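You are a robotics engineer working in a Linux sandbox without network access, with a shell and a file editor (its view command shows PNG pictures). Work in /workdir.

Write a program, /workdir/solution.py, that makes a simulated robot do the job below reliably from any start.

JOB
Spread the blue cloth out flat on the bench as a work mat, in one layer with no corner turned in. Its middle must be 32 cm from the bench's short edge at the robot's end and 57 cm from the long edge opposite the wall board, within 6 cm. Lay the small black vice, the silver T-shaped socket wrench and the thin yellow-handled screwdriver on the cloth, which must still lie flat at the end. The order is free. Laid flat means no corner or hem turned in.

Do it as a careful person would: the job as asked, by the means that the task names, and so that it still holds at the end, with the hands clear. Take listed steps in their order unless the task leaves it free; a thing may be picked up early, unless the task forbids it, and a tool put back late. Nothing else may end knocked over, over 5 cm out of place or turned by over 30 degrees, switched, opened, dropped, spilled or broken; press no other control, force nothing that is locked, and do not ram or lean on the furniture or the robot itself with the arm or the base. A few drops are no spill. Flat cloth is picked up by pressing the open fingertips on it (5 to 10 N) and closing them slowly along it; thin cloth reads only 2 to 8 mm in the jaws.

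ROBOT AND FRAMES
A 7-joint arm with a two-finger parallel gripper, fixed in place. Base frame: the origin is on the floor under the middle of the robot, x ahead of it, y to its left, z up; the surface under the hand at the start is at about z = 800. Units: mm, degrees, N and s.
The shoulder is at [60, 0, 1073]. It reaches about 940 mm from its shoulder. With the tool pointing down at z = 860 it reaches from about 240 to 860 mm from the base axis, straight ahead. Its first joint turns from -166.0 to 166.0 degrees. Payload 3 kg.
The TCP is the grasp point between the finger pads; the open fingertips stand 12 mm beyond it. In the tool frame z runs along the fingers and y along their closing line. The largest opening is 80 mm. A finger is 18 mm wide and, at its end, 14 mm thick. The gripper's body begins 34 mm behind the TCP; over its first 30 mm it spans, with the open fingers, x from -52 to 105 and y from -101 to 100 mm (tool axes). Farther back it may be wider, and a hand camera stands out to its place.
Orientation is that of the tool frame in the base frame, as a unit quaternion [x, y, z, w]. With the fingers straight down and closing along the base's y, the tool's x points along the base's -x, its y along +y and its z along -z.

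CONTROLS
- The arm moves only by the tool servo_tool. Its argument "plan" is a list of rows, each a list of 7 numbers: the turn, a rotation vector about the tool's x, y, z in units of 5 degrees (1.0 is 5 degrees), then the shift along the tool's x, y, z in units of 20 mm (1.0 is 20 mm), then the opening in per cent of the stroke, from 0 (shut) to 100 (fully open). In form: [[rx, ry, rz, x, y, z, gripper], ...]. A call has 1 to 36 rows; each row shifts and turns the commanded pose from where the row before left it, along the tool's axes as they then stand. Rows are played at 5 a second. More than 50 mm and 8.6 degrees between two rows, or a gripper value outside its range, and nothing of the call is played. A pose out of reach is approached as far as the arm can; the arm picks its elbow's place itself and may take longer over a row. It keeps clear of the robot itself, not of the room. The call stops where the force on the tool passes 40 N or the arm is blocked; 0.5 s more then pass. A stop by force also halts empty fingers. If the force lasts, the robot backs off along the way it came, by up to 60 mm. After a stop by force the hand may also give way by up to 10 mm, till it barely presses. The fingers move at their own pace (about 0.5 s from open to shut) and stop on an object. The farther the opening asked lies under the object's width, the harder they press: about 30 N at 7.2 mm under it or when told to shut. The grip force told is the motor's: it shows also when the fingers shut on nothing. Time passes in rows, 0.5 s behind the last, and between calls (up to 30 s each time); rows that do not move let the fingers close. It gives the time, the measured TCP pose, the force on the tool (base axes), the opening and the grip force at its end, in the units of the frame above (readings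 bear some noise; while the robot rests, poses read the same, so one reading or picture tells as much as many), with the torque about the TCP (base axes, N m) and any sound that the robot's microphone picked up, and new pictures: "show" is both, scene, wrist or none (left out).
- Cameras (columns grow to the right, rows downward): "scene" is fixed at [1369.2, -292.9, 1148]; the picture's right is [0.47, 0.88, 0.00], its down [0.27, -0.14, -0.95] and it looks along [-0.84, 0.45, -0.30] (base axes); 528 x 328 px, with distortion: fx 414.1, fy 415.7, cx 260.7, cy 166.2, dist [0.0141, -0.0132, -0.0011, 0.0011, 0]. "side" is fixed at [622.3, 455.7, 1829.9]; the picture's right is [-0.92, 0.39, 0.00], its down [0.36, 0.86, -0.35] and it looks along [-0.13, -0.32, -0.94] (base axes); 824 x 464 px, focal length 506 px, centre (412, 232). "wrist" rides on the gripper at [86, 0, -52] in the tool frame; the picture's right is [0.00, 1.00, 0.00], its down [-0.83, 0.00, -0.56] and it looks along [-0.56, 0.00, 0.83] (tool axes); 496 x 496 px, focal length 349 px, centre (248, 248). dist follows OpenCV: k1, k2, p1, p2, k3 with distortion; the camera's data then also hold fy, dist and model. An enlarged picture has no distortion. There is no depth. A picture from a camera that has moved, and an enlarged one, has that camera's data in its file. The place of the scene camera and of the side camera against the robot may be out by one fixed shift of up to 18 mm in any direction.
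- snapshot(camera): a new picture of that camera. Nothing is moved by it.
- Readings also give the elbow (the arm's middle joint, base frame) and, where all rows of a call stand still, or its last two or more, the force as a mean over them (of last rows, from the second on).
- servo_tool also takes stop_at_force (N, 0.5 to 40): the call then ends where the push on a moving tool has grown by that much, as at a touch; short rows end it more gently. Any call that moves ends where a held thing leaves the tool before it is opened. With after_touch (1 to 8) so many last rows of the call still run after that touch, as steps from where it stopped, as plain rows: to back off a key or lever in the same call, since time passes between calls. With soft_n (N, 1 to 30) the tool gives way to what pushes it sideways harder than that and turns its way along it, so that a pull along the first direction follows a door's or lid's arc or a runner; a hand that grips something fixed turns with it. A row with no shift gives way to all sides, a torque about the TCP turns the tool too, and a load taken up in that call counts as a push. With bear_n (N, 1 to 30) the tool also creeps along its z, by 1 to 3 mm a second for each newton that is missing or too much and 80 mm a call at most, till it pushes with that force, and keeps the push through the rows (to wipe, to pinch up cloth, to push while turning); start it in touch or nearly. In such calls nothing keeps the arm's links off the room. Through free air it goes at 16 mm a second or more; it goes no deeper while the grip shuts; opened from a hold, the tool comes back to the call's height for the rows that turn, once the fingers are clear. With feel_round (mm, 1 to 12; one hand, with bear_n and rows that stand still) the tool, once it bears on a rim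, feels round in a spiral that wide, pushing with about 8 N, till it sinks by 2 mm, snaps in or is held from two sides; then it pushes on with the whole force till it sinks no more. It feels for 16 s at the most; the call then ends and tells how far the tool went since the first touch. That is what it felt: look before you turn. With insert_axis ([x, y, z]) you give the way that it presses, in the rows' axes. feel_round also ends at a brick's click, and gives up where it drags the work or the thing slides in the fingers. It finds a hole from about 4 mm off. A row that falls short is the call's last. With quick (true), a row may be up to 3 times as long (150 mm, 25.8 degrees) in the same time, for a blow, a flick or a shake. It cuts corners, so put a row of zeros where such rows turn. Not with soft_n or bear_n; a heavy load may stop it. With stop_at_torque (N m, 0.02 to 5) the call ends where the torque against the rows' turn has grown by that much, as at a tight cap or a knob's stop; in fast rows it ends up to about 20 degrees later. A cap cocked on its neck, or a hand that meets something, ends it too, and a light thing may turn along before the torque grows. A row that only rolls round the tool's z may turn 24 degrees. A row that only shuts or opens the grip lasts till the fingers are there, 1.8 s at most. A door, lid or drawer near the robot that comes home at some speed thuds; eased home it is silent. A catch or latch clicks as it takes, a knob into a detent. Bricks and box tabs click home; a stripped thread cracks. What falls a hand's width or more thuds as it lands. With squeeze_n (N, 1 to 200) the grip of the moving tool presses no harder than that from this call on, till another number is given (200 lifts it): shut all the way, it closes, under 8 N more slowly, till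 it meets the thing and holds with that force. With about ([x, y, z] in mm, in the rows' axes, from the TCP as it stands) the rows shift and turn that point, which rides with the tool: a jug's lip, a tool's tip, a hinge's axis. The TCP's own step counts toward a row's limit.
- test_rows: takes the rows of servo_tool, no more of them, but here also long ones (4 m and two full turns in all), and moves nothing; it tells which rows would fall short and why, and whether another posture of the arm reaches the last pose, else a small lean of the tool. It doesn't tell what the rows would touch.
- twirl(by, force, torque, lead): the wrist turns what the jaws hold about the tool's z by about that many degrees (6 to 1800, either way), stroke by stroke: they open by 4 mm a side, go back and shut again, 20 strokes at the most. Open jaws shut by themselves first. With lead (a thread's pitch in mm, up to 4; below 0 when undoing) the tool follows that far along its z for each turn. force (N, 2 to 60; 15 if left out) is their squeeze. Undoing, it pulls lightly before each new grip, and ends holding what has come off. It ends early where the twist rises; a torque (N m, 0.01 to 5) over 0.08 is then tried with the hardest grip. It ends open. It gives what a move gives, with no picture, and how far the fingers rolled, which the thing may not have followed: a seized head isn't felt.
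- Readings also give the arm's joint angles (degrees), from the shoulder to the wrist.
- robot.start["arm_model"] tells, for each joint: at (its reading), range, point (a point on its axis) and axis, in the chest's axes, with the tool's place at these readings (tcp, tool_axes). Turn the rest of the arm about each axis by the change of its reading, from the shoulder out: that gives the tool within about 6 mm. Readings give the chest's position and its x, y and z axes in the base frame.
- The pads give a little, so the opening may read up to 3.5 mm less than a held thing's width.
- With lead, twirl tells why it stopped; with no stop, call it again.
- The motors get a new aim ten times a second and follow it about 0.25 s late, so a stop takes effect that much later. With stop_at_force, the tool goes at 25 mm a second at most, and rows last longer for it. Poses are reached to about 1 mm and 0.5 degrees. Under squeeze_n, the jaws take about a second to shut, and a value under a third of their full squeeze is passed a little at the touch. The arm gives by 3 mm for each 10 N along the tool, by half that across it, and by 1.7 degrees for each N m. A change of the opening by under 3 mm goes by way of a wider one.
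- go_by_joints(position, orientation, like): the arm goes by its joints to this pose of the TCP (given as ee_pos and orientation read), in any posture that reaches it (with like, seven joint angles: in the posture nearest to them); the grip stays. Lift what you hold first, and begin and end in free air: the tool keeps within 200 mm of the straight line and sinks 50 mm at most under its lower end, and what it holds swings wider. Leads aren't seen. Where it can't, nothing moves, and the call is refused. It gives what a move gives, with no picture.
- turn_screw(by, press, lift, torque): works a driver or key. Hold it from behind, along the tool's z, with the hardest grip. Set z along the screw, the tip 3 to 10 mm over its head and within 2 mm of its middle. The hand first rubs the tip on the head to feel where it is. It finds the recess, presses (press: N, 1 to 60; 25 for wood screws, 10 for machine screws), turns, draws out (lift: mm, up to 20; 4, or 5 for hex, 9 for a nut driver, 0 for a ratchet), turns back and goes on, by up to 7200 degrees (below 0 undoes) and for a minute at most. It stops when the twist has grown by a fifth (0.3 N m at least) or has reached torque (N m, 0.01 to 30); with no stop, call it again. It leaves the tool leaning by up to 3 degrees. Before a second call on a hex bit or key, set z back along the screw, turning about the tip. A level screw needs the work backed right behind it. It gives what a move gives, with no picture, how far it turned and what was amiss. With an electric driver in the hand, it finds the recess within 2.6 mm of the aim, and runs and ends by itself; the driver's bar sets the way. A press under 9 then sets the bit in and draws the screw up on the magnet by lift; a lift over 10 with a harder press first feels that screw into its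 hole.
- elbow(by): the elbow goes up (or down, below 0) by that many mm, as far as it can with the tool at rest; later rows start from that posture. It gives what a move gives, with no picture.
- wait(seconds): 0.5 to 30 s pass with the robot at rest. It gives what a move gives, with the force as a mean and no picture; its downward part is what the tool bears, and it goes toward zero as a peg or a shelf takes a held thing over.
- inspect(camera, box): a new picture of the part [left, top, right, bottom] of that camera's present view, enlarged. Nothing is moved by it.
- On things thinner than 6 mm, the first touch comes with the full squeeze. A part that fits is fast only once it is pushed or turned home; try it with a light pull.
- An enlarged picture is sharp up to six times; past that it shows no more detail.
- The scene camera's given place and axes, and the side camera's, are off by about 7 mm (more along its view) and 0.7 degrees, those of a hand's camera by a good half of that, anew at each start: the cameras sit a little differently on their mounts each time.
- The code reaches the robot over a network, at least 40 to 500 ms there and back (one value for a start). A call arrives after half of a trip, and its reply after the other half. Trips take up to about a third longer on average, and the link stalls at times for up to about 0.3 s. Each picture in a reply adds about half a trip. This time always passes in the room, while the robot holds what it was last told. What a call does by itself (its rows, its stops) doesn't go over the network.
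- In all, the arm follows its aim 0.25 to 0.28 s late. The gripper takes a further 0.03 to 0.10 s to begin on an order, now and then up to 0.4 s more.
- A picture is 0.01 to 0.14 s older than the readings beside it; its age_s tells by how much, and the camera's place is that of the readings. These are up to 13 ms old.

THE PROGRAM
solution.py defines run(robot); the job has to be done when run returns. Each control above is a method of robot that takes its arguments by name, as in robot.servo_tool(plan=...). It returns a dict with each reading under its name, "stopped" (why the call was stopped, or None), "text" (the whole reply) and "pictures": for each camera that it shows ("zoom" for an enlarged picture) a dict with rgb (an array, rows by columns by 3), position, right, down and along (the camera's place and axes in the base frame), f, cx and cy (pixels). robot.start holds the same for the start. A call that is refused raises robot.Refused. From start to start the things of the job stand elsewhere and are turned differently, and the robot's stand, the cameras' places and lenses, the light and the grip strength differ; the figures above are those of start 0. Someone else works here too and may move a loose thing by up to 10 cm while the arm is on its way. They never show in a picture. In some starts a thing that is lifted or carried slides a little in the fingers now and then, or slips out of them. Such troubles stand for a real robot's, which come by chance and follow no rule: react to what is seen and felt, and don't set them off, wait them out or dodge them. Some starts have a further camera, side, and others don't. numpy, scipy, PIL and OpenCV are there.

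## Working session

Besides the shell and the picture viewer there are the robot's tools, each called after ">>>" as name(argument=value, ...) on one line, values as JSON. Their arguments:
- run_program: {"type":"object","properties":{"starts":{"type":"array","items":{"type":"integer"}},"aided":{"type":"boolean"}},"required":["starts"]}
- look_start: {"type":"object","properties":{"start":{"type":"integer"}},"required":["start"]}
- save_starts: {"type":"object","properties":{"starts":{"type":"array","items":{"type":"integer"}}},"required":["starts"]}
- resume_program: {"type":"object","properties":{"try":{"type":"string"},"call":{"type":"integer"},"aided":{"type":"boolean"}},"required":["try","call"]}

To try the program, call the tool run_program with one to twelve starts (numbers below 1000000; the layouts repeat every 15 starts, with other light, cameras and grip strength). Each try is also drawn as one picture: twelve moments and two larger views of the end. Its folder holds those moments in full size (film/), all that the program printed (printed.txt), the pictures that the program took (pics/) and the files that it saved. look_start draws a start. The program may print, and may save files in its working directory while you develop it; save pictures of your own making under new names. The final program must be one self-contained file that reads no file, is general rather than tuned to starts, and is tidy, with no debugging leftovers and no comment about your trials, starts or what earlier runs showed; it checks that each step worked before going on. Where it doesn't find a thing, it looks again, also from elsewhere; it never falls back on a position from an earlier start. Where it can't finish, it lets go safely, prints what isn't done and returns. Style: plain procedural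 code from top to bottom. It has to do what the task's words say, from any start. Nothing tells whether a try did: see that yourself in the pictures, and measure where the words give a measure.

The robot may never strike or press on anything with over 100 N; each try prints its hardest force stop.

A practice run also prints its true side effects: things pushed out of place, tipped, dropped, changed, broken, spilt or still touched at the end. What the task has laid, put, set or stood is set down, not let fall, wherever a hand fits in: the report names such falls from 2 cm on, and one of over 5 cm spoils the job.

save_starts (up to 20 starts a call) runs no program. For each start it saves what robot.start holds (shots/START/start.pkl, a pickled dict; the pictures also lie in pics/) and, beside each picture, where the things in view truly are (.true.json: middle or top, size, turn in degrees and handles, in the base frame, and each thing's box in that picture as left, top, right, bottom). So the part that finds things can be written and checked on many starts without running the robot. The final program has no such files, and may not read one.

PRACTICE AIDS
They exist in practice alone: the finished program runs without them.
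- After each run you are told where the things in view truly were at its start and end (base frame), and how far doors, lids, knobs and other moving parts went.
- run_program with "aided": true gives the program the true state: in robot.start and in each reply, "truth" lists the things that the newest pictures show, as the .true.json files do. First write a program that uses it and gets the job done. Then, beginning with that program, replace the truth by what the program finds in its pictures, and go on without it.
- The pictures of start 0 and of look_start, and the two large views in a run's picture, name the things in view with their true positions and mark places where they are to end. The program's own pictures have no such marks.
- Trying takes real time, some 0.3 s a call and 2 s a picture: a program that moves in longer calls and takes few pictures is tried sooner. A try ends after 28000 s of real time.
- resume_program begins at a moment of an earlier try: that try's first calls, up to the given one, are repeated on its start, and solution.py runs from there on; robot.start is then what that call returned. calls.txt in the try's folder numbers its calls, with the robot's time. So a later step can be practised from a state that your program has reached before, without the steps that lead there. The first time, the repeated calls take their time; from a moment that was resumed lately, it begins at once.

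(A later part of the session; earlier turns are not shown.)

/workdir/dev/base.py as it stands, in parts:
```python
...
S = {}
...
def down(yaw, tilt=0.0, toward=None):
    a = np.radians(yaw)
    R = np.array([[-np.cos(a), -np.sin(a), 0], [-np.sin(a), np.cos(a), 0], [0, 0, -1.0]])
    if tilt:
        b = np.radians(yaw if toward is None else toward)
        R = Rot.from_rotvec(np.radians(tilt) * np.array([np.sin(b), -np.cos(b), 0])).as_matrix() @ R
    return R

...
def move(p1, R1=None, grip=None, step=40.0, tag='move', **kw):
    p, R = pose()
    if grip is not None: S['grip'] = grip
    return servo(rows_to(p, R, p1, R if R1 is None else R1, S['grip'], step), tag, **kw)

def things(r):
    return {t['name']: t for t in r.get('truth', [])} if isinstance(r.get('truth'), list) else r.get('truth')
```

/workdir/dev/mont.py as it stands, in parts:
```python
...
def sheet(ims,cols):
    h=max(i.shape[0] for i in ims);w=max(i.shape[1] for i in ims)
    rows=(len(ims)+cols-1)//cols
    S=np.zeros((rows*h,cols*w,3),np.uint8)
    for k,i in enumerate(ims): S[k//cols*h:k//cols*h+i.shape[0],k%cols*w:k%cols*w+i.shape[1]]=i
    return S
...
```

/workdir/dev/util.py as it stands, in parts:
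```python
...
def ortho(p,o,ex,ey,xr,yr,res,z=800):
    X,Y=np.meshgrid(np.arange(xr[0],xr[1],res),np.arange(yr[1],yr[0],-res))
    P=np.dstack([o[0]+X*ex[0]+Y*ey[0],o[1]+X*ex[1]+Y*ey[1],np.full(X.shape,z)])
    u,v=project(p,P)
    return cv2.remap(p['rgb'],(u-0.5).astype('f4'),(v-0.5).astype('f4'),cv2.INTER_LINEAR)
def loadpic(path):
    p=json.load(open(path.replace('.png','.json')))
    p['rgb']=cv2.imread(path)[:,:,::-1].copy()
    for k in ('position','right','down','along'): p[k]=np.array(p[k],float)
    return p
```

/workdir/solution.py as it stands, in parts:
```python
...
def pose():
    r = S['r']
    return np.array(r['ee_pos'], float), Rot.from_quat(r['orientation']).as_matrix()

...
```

View /workdir/runs/003_start0/film.png

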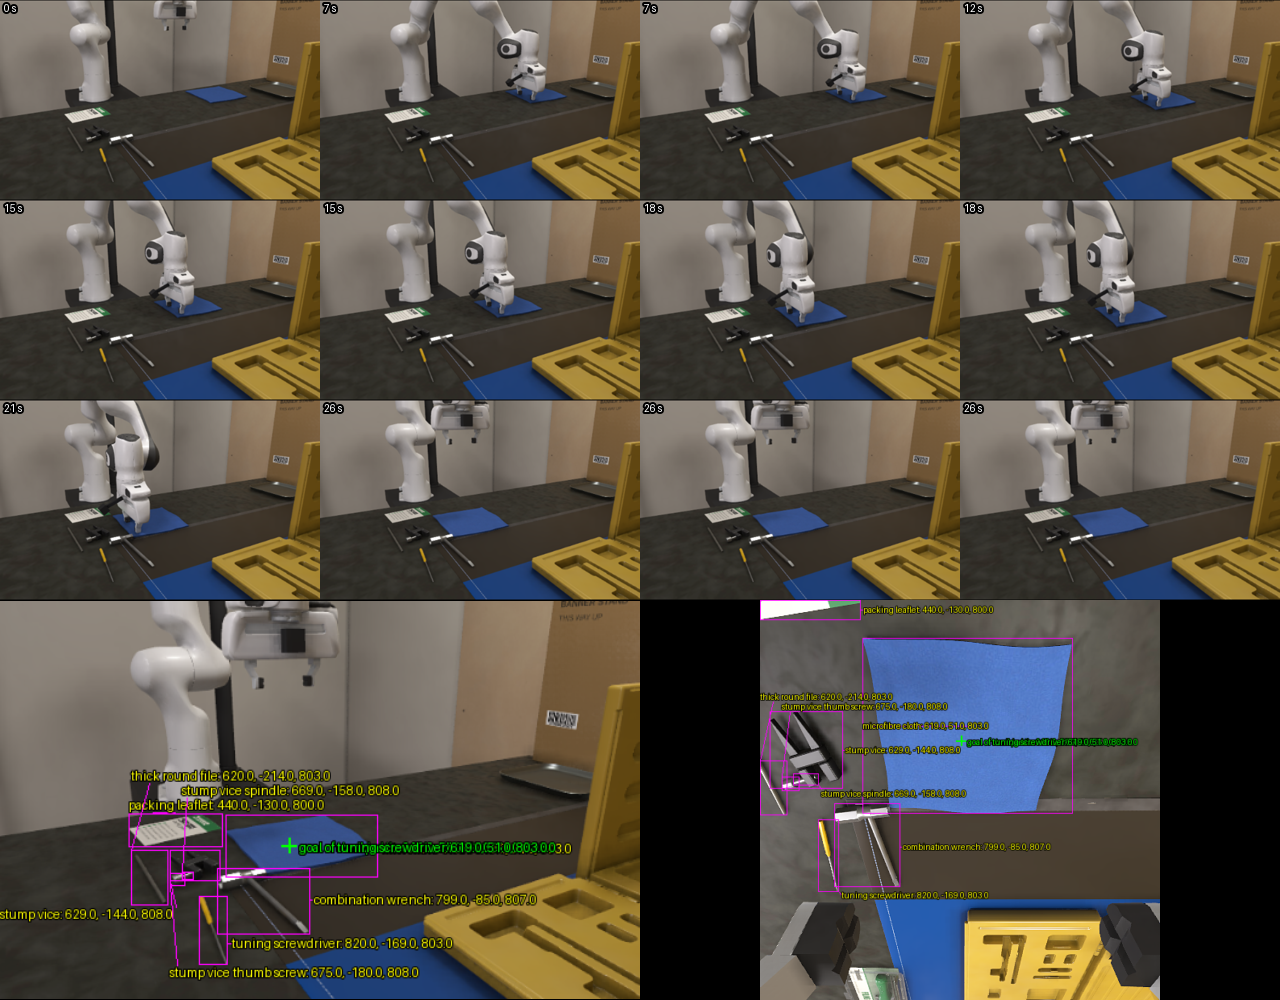

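```bash
cd /workdir; cat >> dev/base.py <<'E'

CAM = np.array([86.0, 0, -52.0])
def cam_pose(c, yaw, tilt, toward=None):
    R = down(yaw, tilt, toward)
    return np.asarray(c, float) - R @ CAM, R
E
cat > dev/e2.py <<'E'

def run(robot):
    S.update(robot=robot, r=robot.start, grip=100)
    T = things(robot.start)
    b = T['bench left side']; o = np.array(b['top']); a = np.radians(b['yaw'])
    ex = np.array([np.cos(a), np.sin(a), 0]); ey = np.array([-np.sin(a), np.cos(a), 0]); ez = np.array([0, 0, 1.])
    for x, y in ((-200, -350), (-180, 0), (-200, 350)):
        c = o + x * ex + y * ey + 480 * ez
        move(*cam_pose(c, b['yaw'], -25), show='wrist')
    c = np.array(T['stump vice']['centre'])
    move(*cam_pose(c + 300 * ez, b['yaw'], -34), show='wrist')
    r = robot.inspect(camera='wrist', box=[160, 160, 336, 336])
    print(r['text']); print({k: v for k, v in r['pictures']['zoom'].items() if k != 'rgb'})
    move(c + 130 * ez, down(b['yaw']), show='wrist')
    robot.inspect(camera='wrist', box=[140, 90, 356, 306])
    move(c + 200 * ez, down(b['yaw'] + 90))
    c = np.array(T['combination wrench']['centre'])
    move(*cam_pose(c + 300 * ez, b['yaw'] + 175, 34, b['yaw'] - 5), show='wrist')
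    robot.inspect(camera='wrist', box=[120, 120, 376, 376])
    c = np.array(T['tuning screwdriver']['centre'])
    move(*cam_pose(c + 300 * ez, b['yaw'] + 175, 34, b['yaw'] - 5), show='wrist')
    robot.inspect(camera='wrist', box=[130, 130, 366, 366])
    for n in ('stump vice', 'combination wrench'):
        bx = [t for t in robot.snapshot(camera='scene')['truth'] if t['name'] == n][0]
        print(bx)
        l, t, r_, bo = bx['box']
        robot.inspect(camera='scene', box=[l - 10, t - 10, r_ + 10, bo + 10])
E
cat dev/base.py dev/e2.py > solution.py
```

```text
(no output)
```

>>> run_program(starts=[7], aided=true)

```text
start 7: the program crashed; ended at 26 s after 13 calls; force stops 0; side effects: none; picture: runs/004_start7/film.png
truly, at the start (base frame, mm): microfibre cloth middle [467.0, 427.0, 803.0]; bench left side top [640.0, 0.0, 800.0], turned 0.0 degrees; stump vice middle [562.0, -104.0, 808.0], turned -60.0 degrees; combination wrench middle [799.0, -135.0, 807.0], turned 6.0 degrees; tuning screwdriver middle [820.0, -219.0, 803.0], turned -5.0 degrees; packing leaflet middle [440.0, -180.0, 800.0]; stump vice spindle middle [604.0, -108.0, 808.0], slid to 0.0 (shut 0.0, open 12.0); thick round file middle [620.0, -264.0, 803.0], turned 3.0 degrees; stump vice thumb screw middle [615.0, -127.0, 808.0], turned to -0.0 degrees (shut -3600.0, open 0.0)
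truly, at the end (base frame, mm): microfibre cloth middle [467.0, 427.0, 803.0]; bench left side top [640.0, 0.0, 800.0], turned 0.0 degrees; stump vice middle [562.0, -104.0, 808.0], turned -60.0 degrees; combination wrench middle [799.0, -135.0, 807.0], turned 6.0 degrees; tuning screwdriver middle [820.0, -219.0, 803.0], turned -5.0 degrees; thick round file middle [620.0, -264.0, 803.0], turned 3.0 degrees; stump vice thumb screw middle [615.0, -127.0, 808.0], turned to -0.0 degrees (shut -3600.0, open 0.0); stump vice spindle middle [604.0, -108.0, 808.0], slid to 0.0 (shut 0.0, open 12.0); packing leaflet middle [440.0, -180.0, 800.0]
truly, parts that move: stump vice spindle slides from 0 (shut) to 12 (open) mm: 0 at the start, 0 to 0 on the way, 0 at the end; stump vice thumb screw turns from -3600 (shut) to 0 (open) degrees: -0 at the start, -0 to -0 on the way, -0 at the end
move t 1.9 [495.5, -349.7, 1195.9] F [-0.5, -1.0, 0.2] w 80.0 0.0 J [-25.7, 14.3, -8.9, 80.0, -12.2, 106.3, -36.4]  
move t 5.5 [516.7, -1.7, 1196.6] F [-0.6, -0.6, -0.7] w 80.0 0.0 J [-6.9, -1.7, 6.6, 99.5, 0.1, 107.3, 0.1]  
move t 8.2 [495.1, 351.9, 1198.0] F [-0.5, -0.4, -0.4] w 80.0 0.0 J [14.1, 15.6, 23.4, 79.2, 9.0, 106.4, 38.9]  
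move t 12.5 [605.0, -100.6, 1013.6] F [-0.4, 0.9, 0.0] w 80.0 0.1 J [-13.4, 26.0, 5.8, 89.0, -6.5, 98.8, -6.7]  
2.82 times; it has an f, cx and cy of its own
{'position': array([ 562.6, -101.1, 1104.9]), 'right': array([-0.0025,  1.    ,  0.0064]), 'down': array([1.    , 0.0025, 0.0051]), 'along': array([ 0.0051,  0.0064, -1.    ]), 'f': 983.7, 'cx': 248.0, 'cy': 248.0, 'age_s': 0.024}
move t 15.6 [562.2, -105.5, 937.4] F [-0.4, 0.1, -1.0] w 80.0 0.0 J [-17.4, 5.4, 5.5, 133.5, -0.6, 41.5, -11.6]  
move t 19.4 [561.9, -104.2, 1007.9] F [-0.7, -0.3, -0.3] w 80.0 0.0 J [-18.0, -1.6, 6.3, 130.4, 0.2, 51.2, -102.0]  
move t 22.8 [757.1, -132.5, 1017.0] F [-0.3, 0.7, 0.3] w 80.0 0.1 J [-29.2, 20.9, 18.6, 113.4, -8.6, 12.8, -180.8]  
move t 24.8 [776.2, -214.4, 1012.3] F [-0.1, 0.4, 0.5] w 80.0 0.0 J [-38.1, 28.2, 22.9, 103.4, -5.9, 17.6, -190.9]  
{'name': 'stump vice', 'centre': [562.0, -104.0, 808.0], 'size': [44.0, 90.0, 16.0], 'yaw': -60.0, 'tilt': 0, 'foot_top_z': [800.0, 816.0]}
Traceback (most recent call last):
  File "solution.py", line 79, in run
    l, t, r_, bo = bx['box']
                   ~~^^^^^^^
KeyError: 'box'
```

```bash
cd /workdir; ls runs/004_start7/pics/*.png; cd dev; python3 -c "
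from util import *
fs=sorted(glob.glob('../runs/004_start7/pics/*.png'))
fs=[f for f in fs if '000_' not in f and 'scene' not in f]
print(fs)
cv2.imwrite('o.png',sheet([cv2.imread(f) for f in fs],4))
"
```

```text
runs/004_start7/pics/000_scene.png
runs/004_start7/pics/000_side.png
runs/004_start7/pics/000_wrist.png
runs/004_start7/pics/001_wrist.png
runs/004_start7/pics/002_wrist.png
runs/004_start7/pics/004_wrist.png
runs/004_start7/pics/005_wrist.png
runs/004_start7/pics/007_zoom.png
runs/004_start7/pics/008_wrist.png
runs/004_start7/pics/009_zoom.png
runs/004_start7/pics/012_wrist.png
runs/004_start7/pics/013_zoom.png
runs/004_start7/pics/014_wrist.png
runs/004_start7/pics/016_zoom.png
runs/004_start7/pics/017_scene.png
['../runs/004_start7/pics/001_wrist.png', '../runs/004_start7/pics/002_wrist.png', '../runs/004_start7/pics/004_wrist.png', '../runs/004_start7/pics/005_wrist.png', '../runs/004_start7/pics/007_zoom.png', '../runs/004_start7/pics/008_wrist.png', '../runs/004_start7/pics/009_zoom.png', '../runs/004_start7/pics/012_wrist.png', '../runs/004_start7/pics/013_zoom.png', '../runs/004_start7/pics/014_wrist.png', '../runs/004_start7/pics/016_zoom.png']
```

View /workdir/dev/o.png

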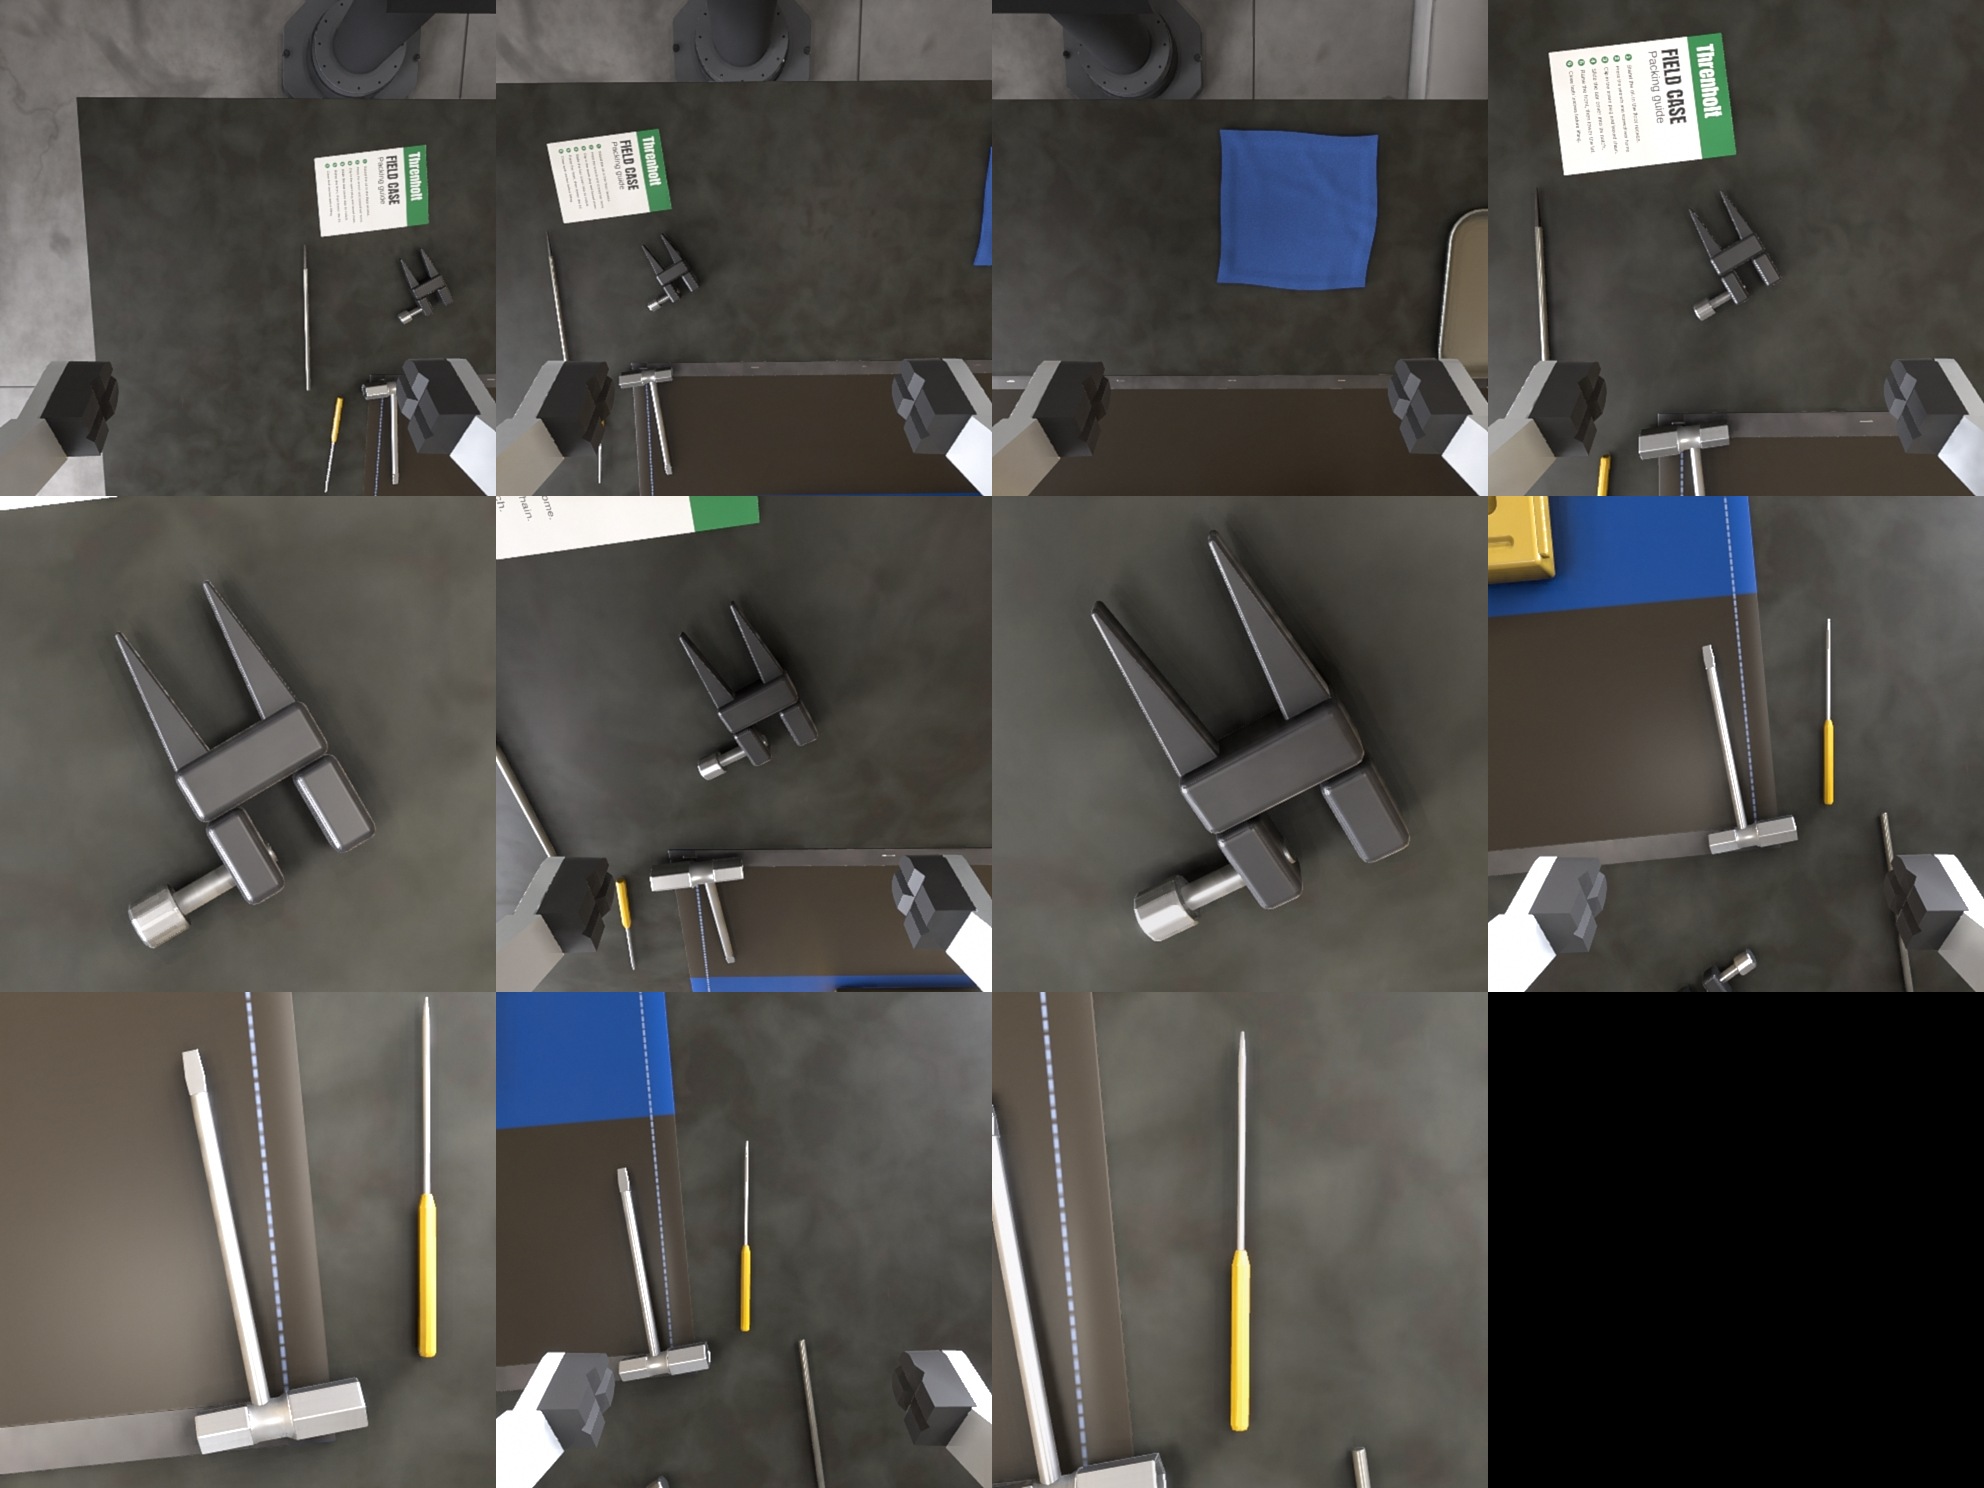

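```bash
cd /workdir/dev; cat > o2.py <<'E'
from util import *
def grid(p,c,yaw,z,xr,yr,res):
    a=np.radians(yaw);ex=np.array([np.cos(a),np.sin(a)]);ey=np.array([-ex[1],ex[0]])
    im=ortho(p,np.array(c),ex,ey,xr,yr,res,z)[:,:,::-1].copy()
    for x in range(xr[0],xr[1],10):
        u=int((x-xr[0])/res); cv2.line(im,(u,0),(u,im.shape[0]),(0,120,0) if x else (0,0,255),1); cv2.putText(im,str(x),(u+2,12),0,0.4,(0,255,255))
    for y in range(yr[0],yr[1],10):
        v=int((yr[1]-y)/res); cv2.line(im,(0,v),(im.shape[1],v),(0,120,0) if y else (0,0,255),1); cv2.putText(im,str(y),(2,v-2),0,0.4,(0,255,255))
    return im
d='../runs/004_start7/pics/'
a=grid(loadpic(d+'007_zoom.png'),(562,-104),-60,814,(-40,70),(-60,60),1/7)
b=grid(loadpic(d+'013_zoom.png'),(799,-135),6,808,(-100,110),(-50,50),1/5.2)
c=grid(loadpic(d+'016_zoom.png'),(820,-219),-5,804,(-100,110),(-30,30),1/5.2)
S=np.zeros((850,770+1100,3),np.uint8);S[:a.shape[0],:a.shape[1]]=a;S[:b.shape[0],775:775+b.shape[1]]=b;S[525:525+c.shape[0],775:775+c.shape[1]]=c
cv2.imwrite('o.png',S)
E
python3 o2.py
```

```text
(no output)
```

View /workdir/dev/o.png

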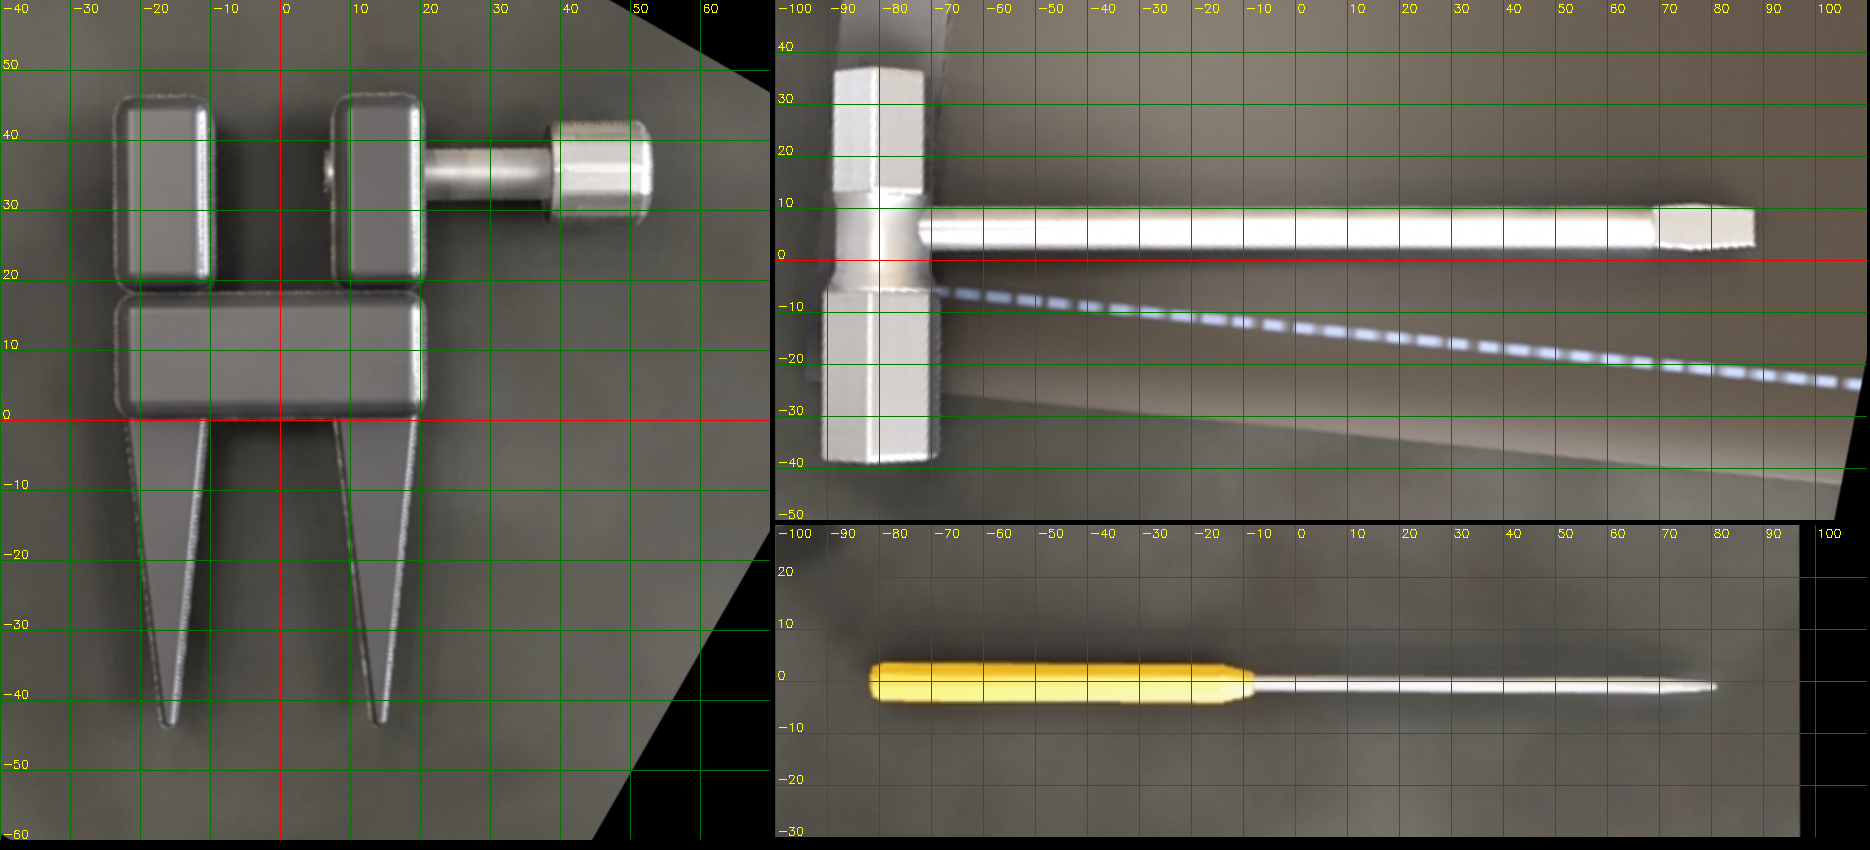

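```bash
cd /workdir; cat > dev/aided.py <<'E'
import pickle
import numpy as np
from scipy.spatial.transform import Rotation as Rot

S = {}
BENCH_Z = 800.0
CAM = np.array([86.0, 0, -52.0])
SHOULDER = np.array([60.0, 0, 1073.0])
UP = np.array([0, 0, 1.0])
NAMES = {'vice': 'stump vice', 'wrench': 'combination wrench', 'driver': 'tuning screwdriver', 'cloth': 'microfibre cloth'}
# grasp point, direction of the tool's x in the thing's frame, width, opening
GRASP = {'vice': ((0, 6), 90, 44, 66), 'wrench': ((-35, 6.5), 0, 8, 36), 'driver': ((-35, 0), 0, 8, 32)}

def unit(a):
    return np.array([np.cos(np.radians(a)), np.sin(np.radians(a))])

def turned(v, a):
    c, s = unit(a)
    return np.asarray(v, float) @ np.array([[c, s], [-s, c]])

def bearing(v):
    return np.degrees(np.arctan2(v[1], v[0]))

def wrap(a, mid=0.0):
    return (a - mid + 180) % 360 - 180 + mid

def axes(yaw, pitch):
    # pitch > 0: the fingers swing toward the camera's side, so the camera looks more nearly straight down
    return Rot.from_euler('ZYY'[:2], [yaw, 180 + pitch], degrees=True).as_matrix()

def at(xy, z):
    return np.array([xy[0], xy[1], z], float)

def azimuth(p):
    return bearing(np.asarray(p[:2]) - SHOULDER[:2])

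def reachable(p, yaw, pitch, slack=0):
    z = axes(yaw, pitch)[:, 2]
    f = p - 207 * z - SHOULDER
    u = f - (f @ z) * z
    d = np.linalg.norm(f - 88 * u / np.linalg.norm(u))
    return 300 < d < 700 + slack and -105 < yaw - azimuth(f + SHOULDER) < 200

def log(tag, r):
    print(tag, 't', r['time_s'], r['ee_pos'], 'F', r['wrist_force'], 'w', r['gripper_width'], r['grasp_force'], 'J', [round(j) for j in r.get('joint angles')], r['stopped'] or '', [l for l in r['text'].split('\n') if 'sound' in l or 'heard' in l] or '')

def hand():
    r = S['r']
    R = Rot.from_quat(r['orientation']).as_matrix()
    yaw = wrap(bearing(R[:2, 1]) - 90, S['yaw'])
    pitch = np.degrees(np.arcsin(-R[:2, 2] @ unit(yaw)))
    return np.array(r['ee_pos'], float), R, yaw, pitch

def play(rows, tag='', show=None, **kw):
    for i in range(0, len(rows), 36):
        last = i + 36 >= len(rows)
        S['r'] = S['robot'].servo_tool(plan=rows[i:i + 36], **({'show': show} if show and last else {}), **kw)
        log(tag, S['r'])
        if S['r']['stopped']: break
    return S['r']

def go(p1, yaw1=None, pitch1=None, opening=None, step=45.0, turn=8.0, tag='go', **kw):
    p, R, yaw, pitch = hand()
    yaw1 = S['yaw'] if yaw1 is None else yaw1
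    pitch1 = S['pitch'] if pitch1 is None else pitch1
    if opening is not None: S['opening'] = opening
    n = int(max(1, np.ceil(np.linalg.norm(p1 - p) / step), np.ceil(np.hypot(yaw1 - yaw, pitch1 - pitch) / turn)))
    rows = []
    for k in range(1, n + 1):
        Rk = axes(yaw + (yaw1 - yaw) * k / n, pitch + (pitch1 - pitch) * k / n)
        rows.append([*Rot.from_matrix(R.T @ Rk).as_rotvec(degrees=True) / 5, *R.T @ (p1 - p) / n / 20, S['opening'] / 0.8])
        R = Rk
    r = play([[float(v) for v in row] for row in rows], tag, **kw)
    S['yaw'], S['pitch'] = yaw1, pitch1
    if r['stopped']: S['yaw'] = wrap(hand()[2], yaw)
    return r

def note(r, tag):
    T = {t['name']: t for t in r.get('truth', [])}
    for k, n in NAMES.items():
        if n in T:
            t = T[n]
            new = (np.array(t['centre'][:2]), t.get('yaw', 0))
            old = S['T'].get(k)
            if old is not None and (np.linalg.norm(old[0] - new[0]) > 2 or abs(wrap(old[1] - new[1])) > 2): print('   CHANGED', k, old, '->', new, t.get('tilt'))
            S['T'][k] = new
            if k == 'cloth': S['corners'] = np.array(t['corners'])
    S['all'].update(T)
    S['data'].append(dict(tag=tag, pic=r['pictures']['wrist'], truth=dict(S['all']), seen=list(T), width=r['gripper_width'], time=r['time_s']))
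    pickle.dump(S['data'], open('views.pkl', 'wb'))

def look(xy, height, yaw, tag, pitches=(34, 25, 15, 5)):
    for pitch in pitches:
        R = axes(yaw, pitch)
        view = R @ np.array([-0.56, 0, 0.83])
        p = at(xy, BENCH_Z) - view * height / -view[2] - R @ CAM
        if reachable(p, yaw, pitch): break
    r = go(p, yaw, pitch, opening=80, show='wrist', tag='look')
    note(r, tag)

def plan(name, pose, goal):
    g, d, width, opening = GRASP[name]
    a, b = pose[0] + turned(g, pose[1]), goal[0] + turned(g, goal[1])
    best = None
    for flip in (0, 180):
        y0, y1 = wrap(pose[1] + d + flip, azimuth(a) + 47), wrap(goal[1] + d + flip, azimuth(b) + 47)
        for pitch in (0, 5, -5, 10, 15, 20, 25, 30, 35):
            if reachable(at(a, 813), y0, pitch) and reachable(at(b, 813), y1, pitch):
                cost = abs(pitch) * 10 + abs(y0 - S['yaw']) + abs(y1 - y0)
                if best is None or cost < best[0]: best = (cost, a, y0, b, y1, pitch)
    return best[1:]

def carry(name, goal):
    g, d, width, opening = GRASP[name]
    for attempt in range(4):
        a, y0, b, y1, pitch = plan(name, S['T'][name], goal)
        look(S['T'][name][0], 300, y0, 'pre ' + name)
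        a, y0, b, y1, pitch = plan(name, S['T'][name], goal)
        print('plan', name, a, y0, b, y1, pitch)
        tip = 12 * np.cos(np.radians(pitch)) + 9 * abs(np.sin(np.radians(pitch)))
        r = go(at(a, BENCH_Z + 90), y0, pitch, opening=opening, show='wrist'); note(r, 'above ' + name)
        if np.linalg.norm(plan(name, S['T'][name], goal)[0] - a) > 4: continue
        go(at(a, BENCH_Z + tip + 26))
        r = go(at(a, BENCH_Z + tip - 5), step=3, stop_at_force=3, tag='touch')
        p = hand()[0]
        go(p + 1.5 * UP)
        S['opening'] = 0
        r = play([[0, 0, 0, 0, 0, 0, 0]] * 2, 'shut', show='wrist'); note(r, 'shut ' + name)
        z = r['ee_pos'][2]
        if abs(r['gripper_width'] - width) < 5:
            r = go(at(a, z + 38), step=15, tag='lift')
            if not r['stopped']: r = go(at(b, z + 38), y1, step=30, tag='carry', show='wrist'); note(r, 'held ' + name)
            if not r['stopped'] and abs(r['gripper_width'] - width) < 5:
                go(at(b, z + 16))
                r = go(at(b, z - 6), step=2, stop_at_force=2.5, tag='set')
                go(hand()[0] + 0.5 * UP, opening=width + 12)
                go(hand()[0] + 70 * UP, step=25)
                look(goal[0], 300, y1, 'after ' + name)
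                print('placed', name, S['T'][name], 'wanted', goal)
                if np.linalg.norm(S['T'][name][0] - goal[0]) < 15: return
                continue
            print(r['text'])
        go(hand()[0], opening=opening)
        go(hand()[0] + 70 * UP, step=25)
        look(hand()[0][:2], 380, S['yaw'], 'lost ' + name)

def run(robot):
    S.update(robot=robot, r=robot.start, opening=80, yaw=0, pitch=0, T={}, all={}, data=[])
    note(robot.start, 'start')
    b = S['all']['bench left side']; o = np.array(b['top'][:2]); A = b['yaw']
    B = lambda x, y: o + turned((x, y), A)
    p = hand()[0]
    for d in (12, -12):
        az = bearing(p) + d
        look(unit(az) * (max(np.linalg.norm(p[:2]), 450) + 60), 480, az, 'first', (25,))
    y = turned(-o, -A)[1]
    for x, dy in ((-110, -400), (30, -330), (-90, 0), (-110, 380)):
        look(B(x, y + dy), 480, A + np.clip(dy / 20, -10, 10), 'survey', (25, 15, 5))
    target = B(-20, 15)
    v = turned(S['T']['vice'][0] - o, -A)
    if v[1] > -160:
        carry('vice', (B(-235, -20), A + 180))
    for attempt in range(3):
        look(S['T']['cloth'][0], 340, A + 90, 'pre cloth')
        c = S['T']['cloth'][0]
        if np.linalg.norm(c - target) < 10: break
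        g = c + turned((20, -75), A)
        r = go(at(g, 900), A + 90, 0, show='wrist'); note(r, 'above cloth')
        if np.linalg.norm(c - S['T']['cloth'][0]) > 5: continue
        go(at(g, 830))
        go(at(g, 808), step=2, stop_at_force=3)
        go(hand()[0] + at(target - c, 0), step=16, bear_n=4, tag='slide')
        go(hand()[0] + 60 * UP, step=15)
        look(target, 340, A + 90, 'after cloth')
        if np.linalg.norm(S['T']['cloth'][0] - target) < 10: break
    c = S['T']['cloth'][0]
    carry('vice', (c + turned((30, 66), A), A - 90))
    carry('wrench', (c + turned((0, -52), A), A))
    carry('driver', (c + turned((0, 0), A), A))
    look(c, 340, S['yaw'], 'end')
    print(S['all'])
E
python3 - <<'E'
exec(open('/workdir/dev/aided.py').read())
print(axes(0,0).round(2)); print(axes(0,34).round(2), axes(0,34)@np.array([-0.56,0,0.83])); print(axes(90,0).round(2))
E
cp dev/aided.py solution.py
```

```text
[[-1.  0.  0.]
 [ 0.  1.  0.]
 [-0.  0. -1.]]
[[-0.83  0.   -0.56]
 [ 0.    1.    0.  ]
 [ 0.56  0.   -0.83]] [ 1.30930750e-04  0.00000000e+00 -1.00124921e+00]
[[-0. -1.  0.]
 [-1.  0.  0.]
 [-0.  0. -1.]]
```

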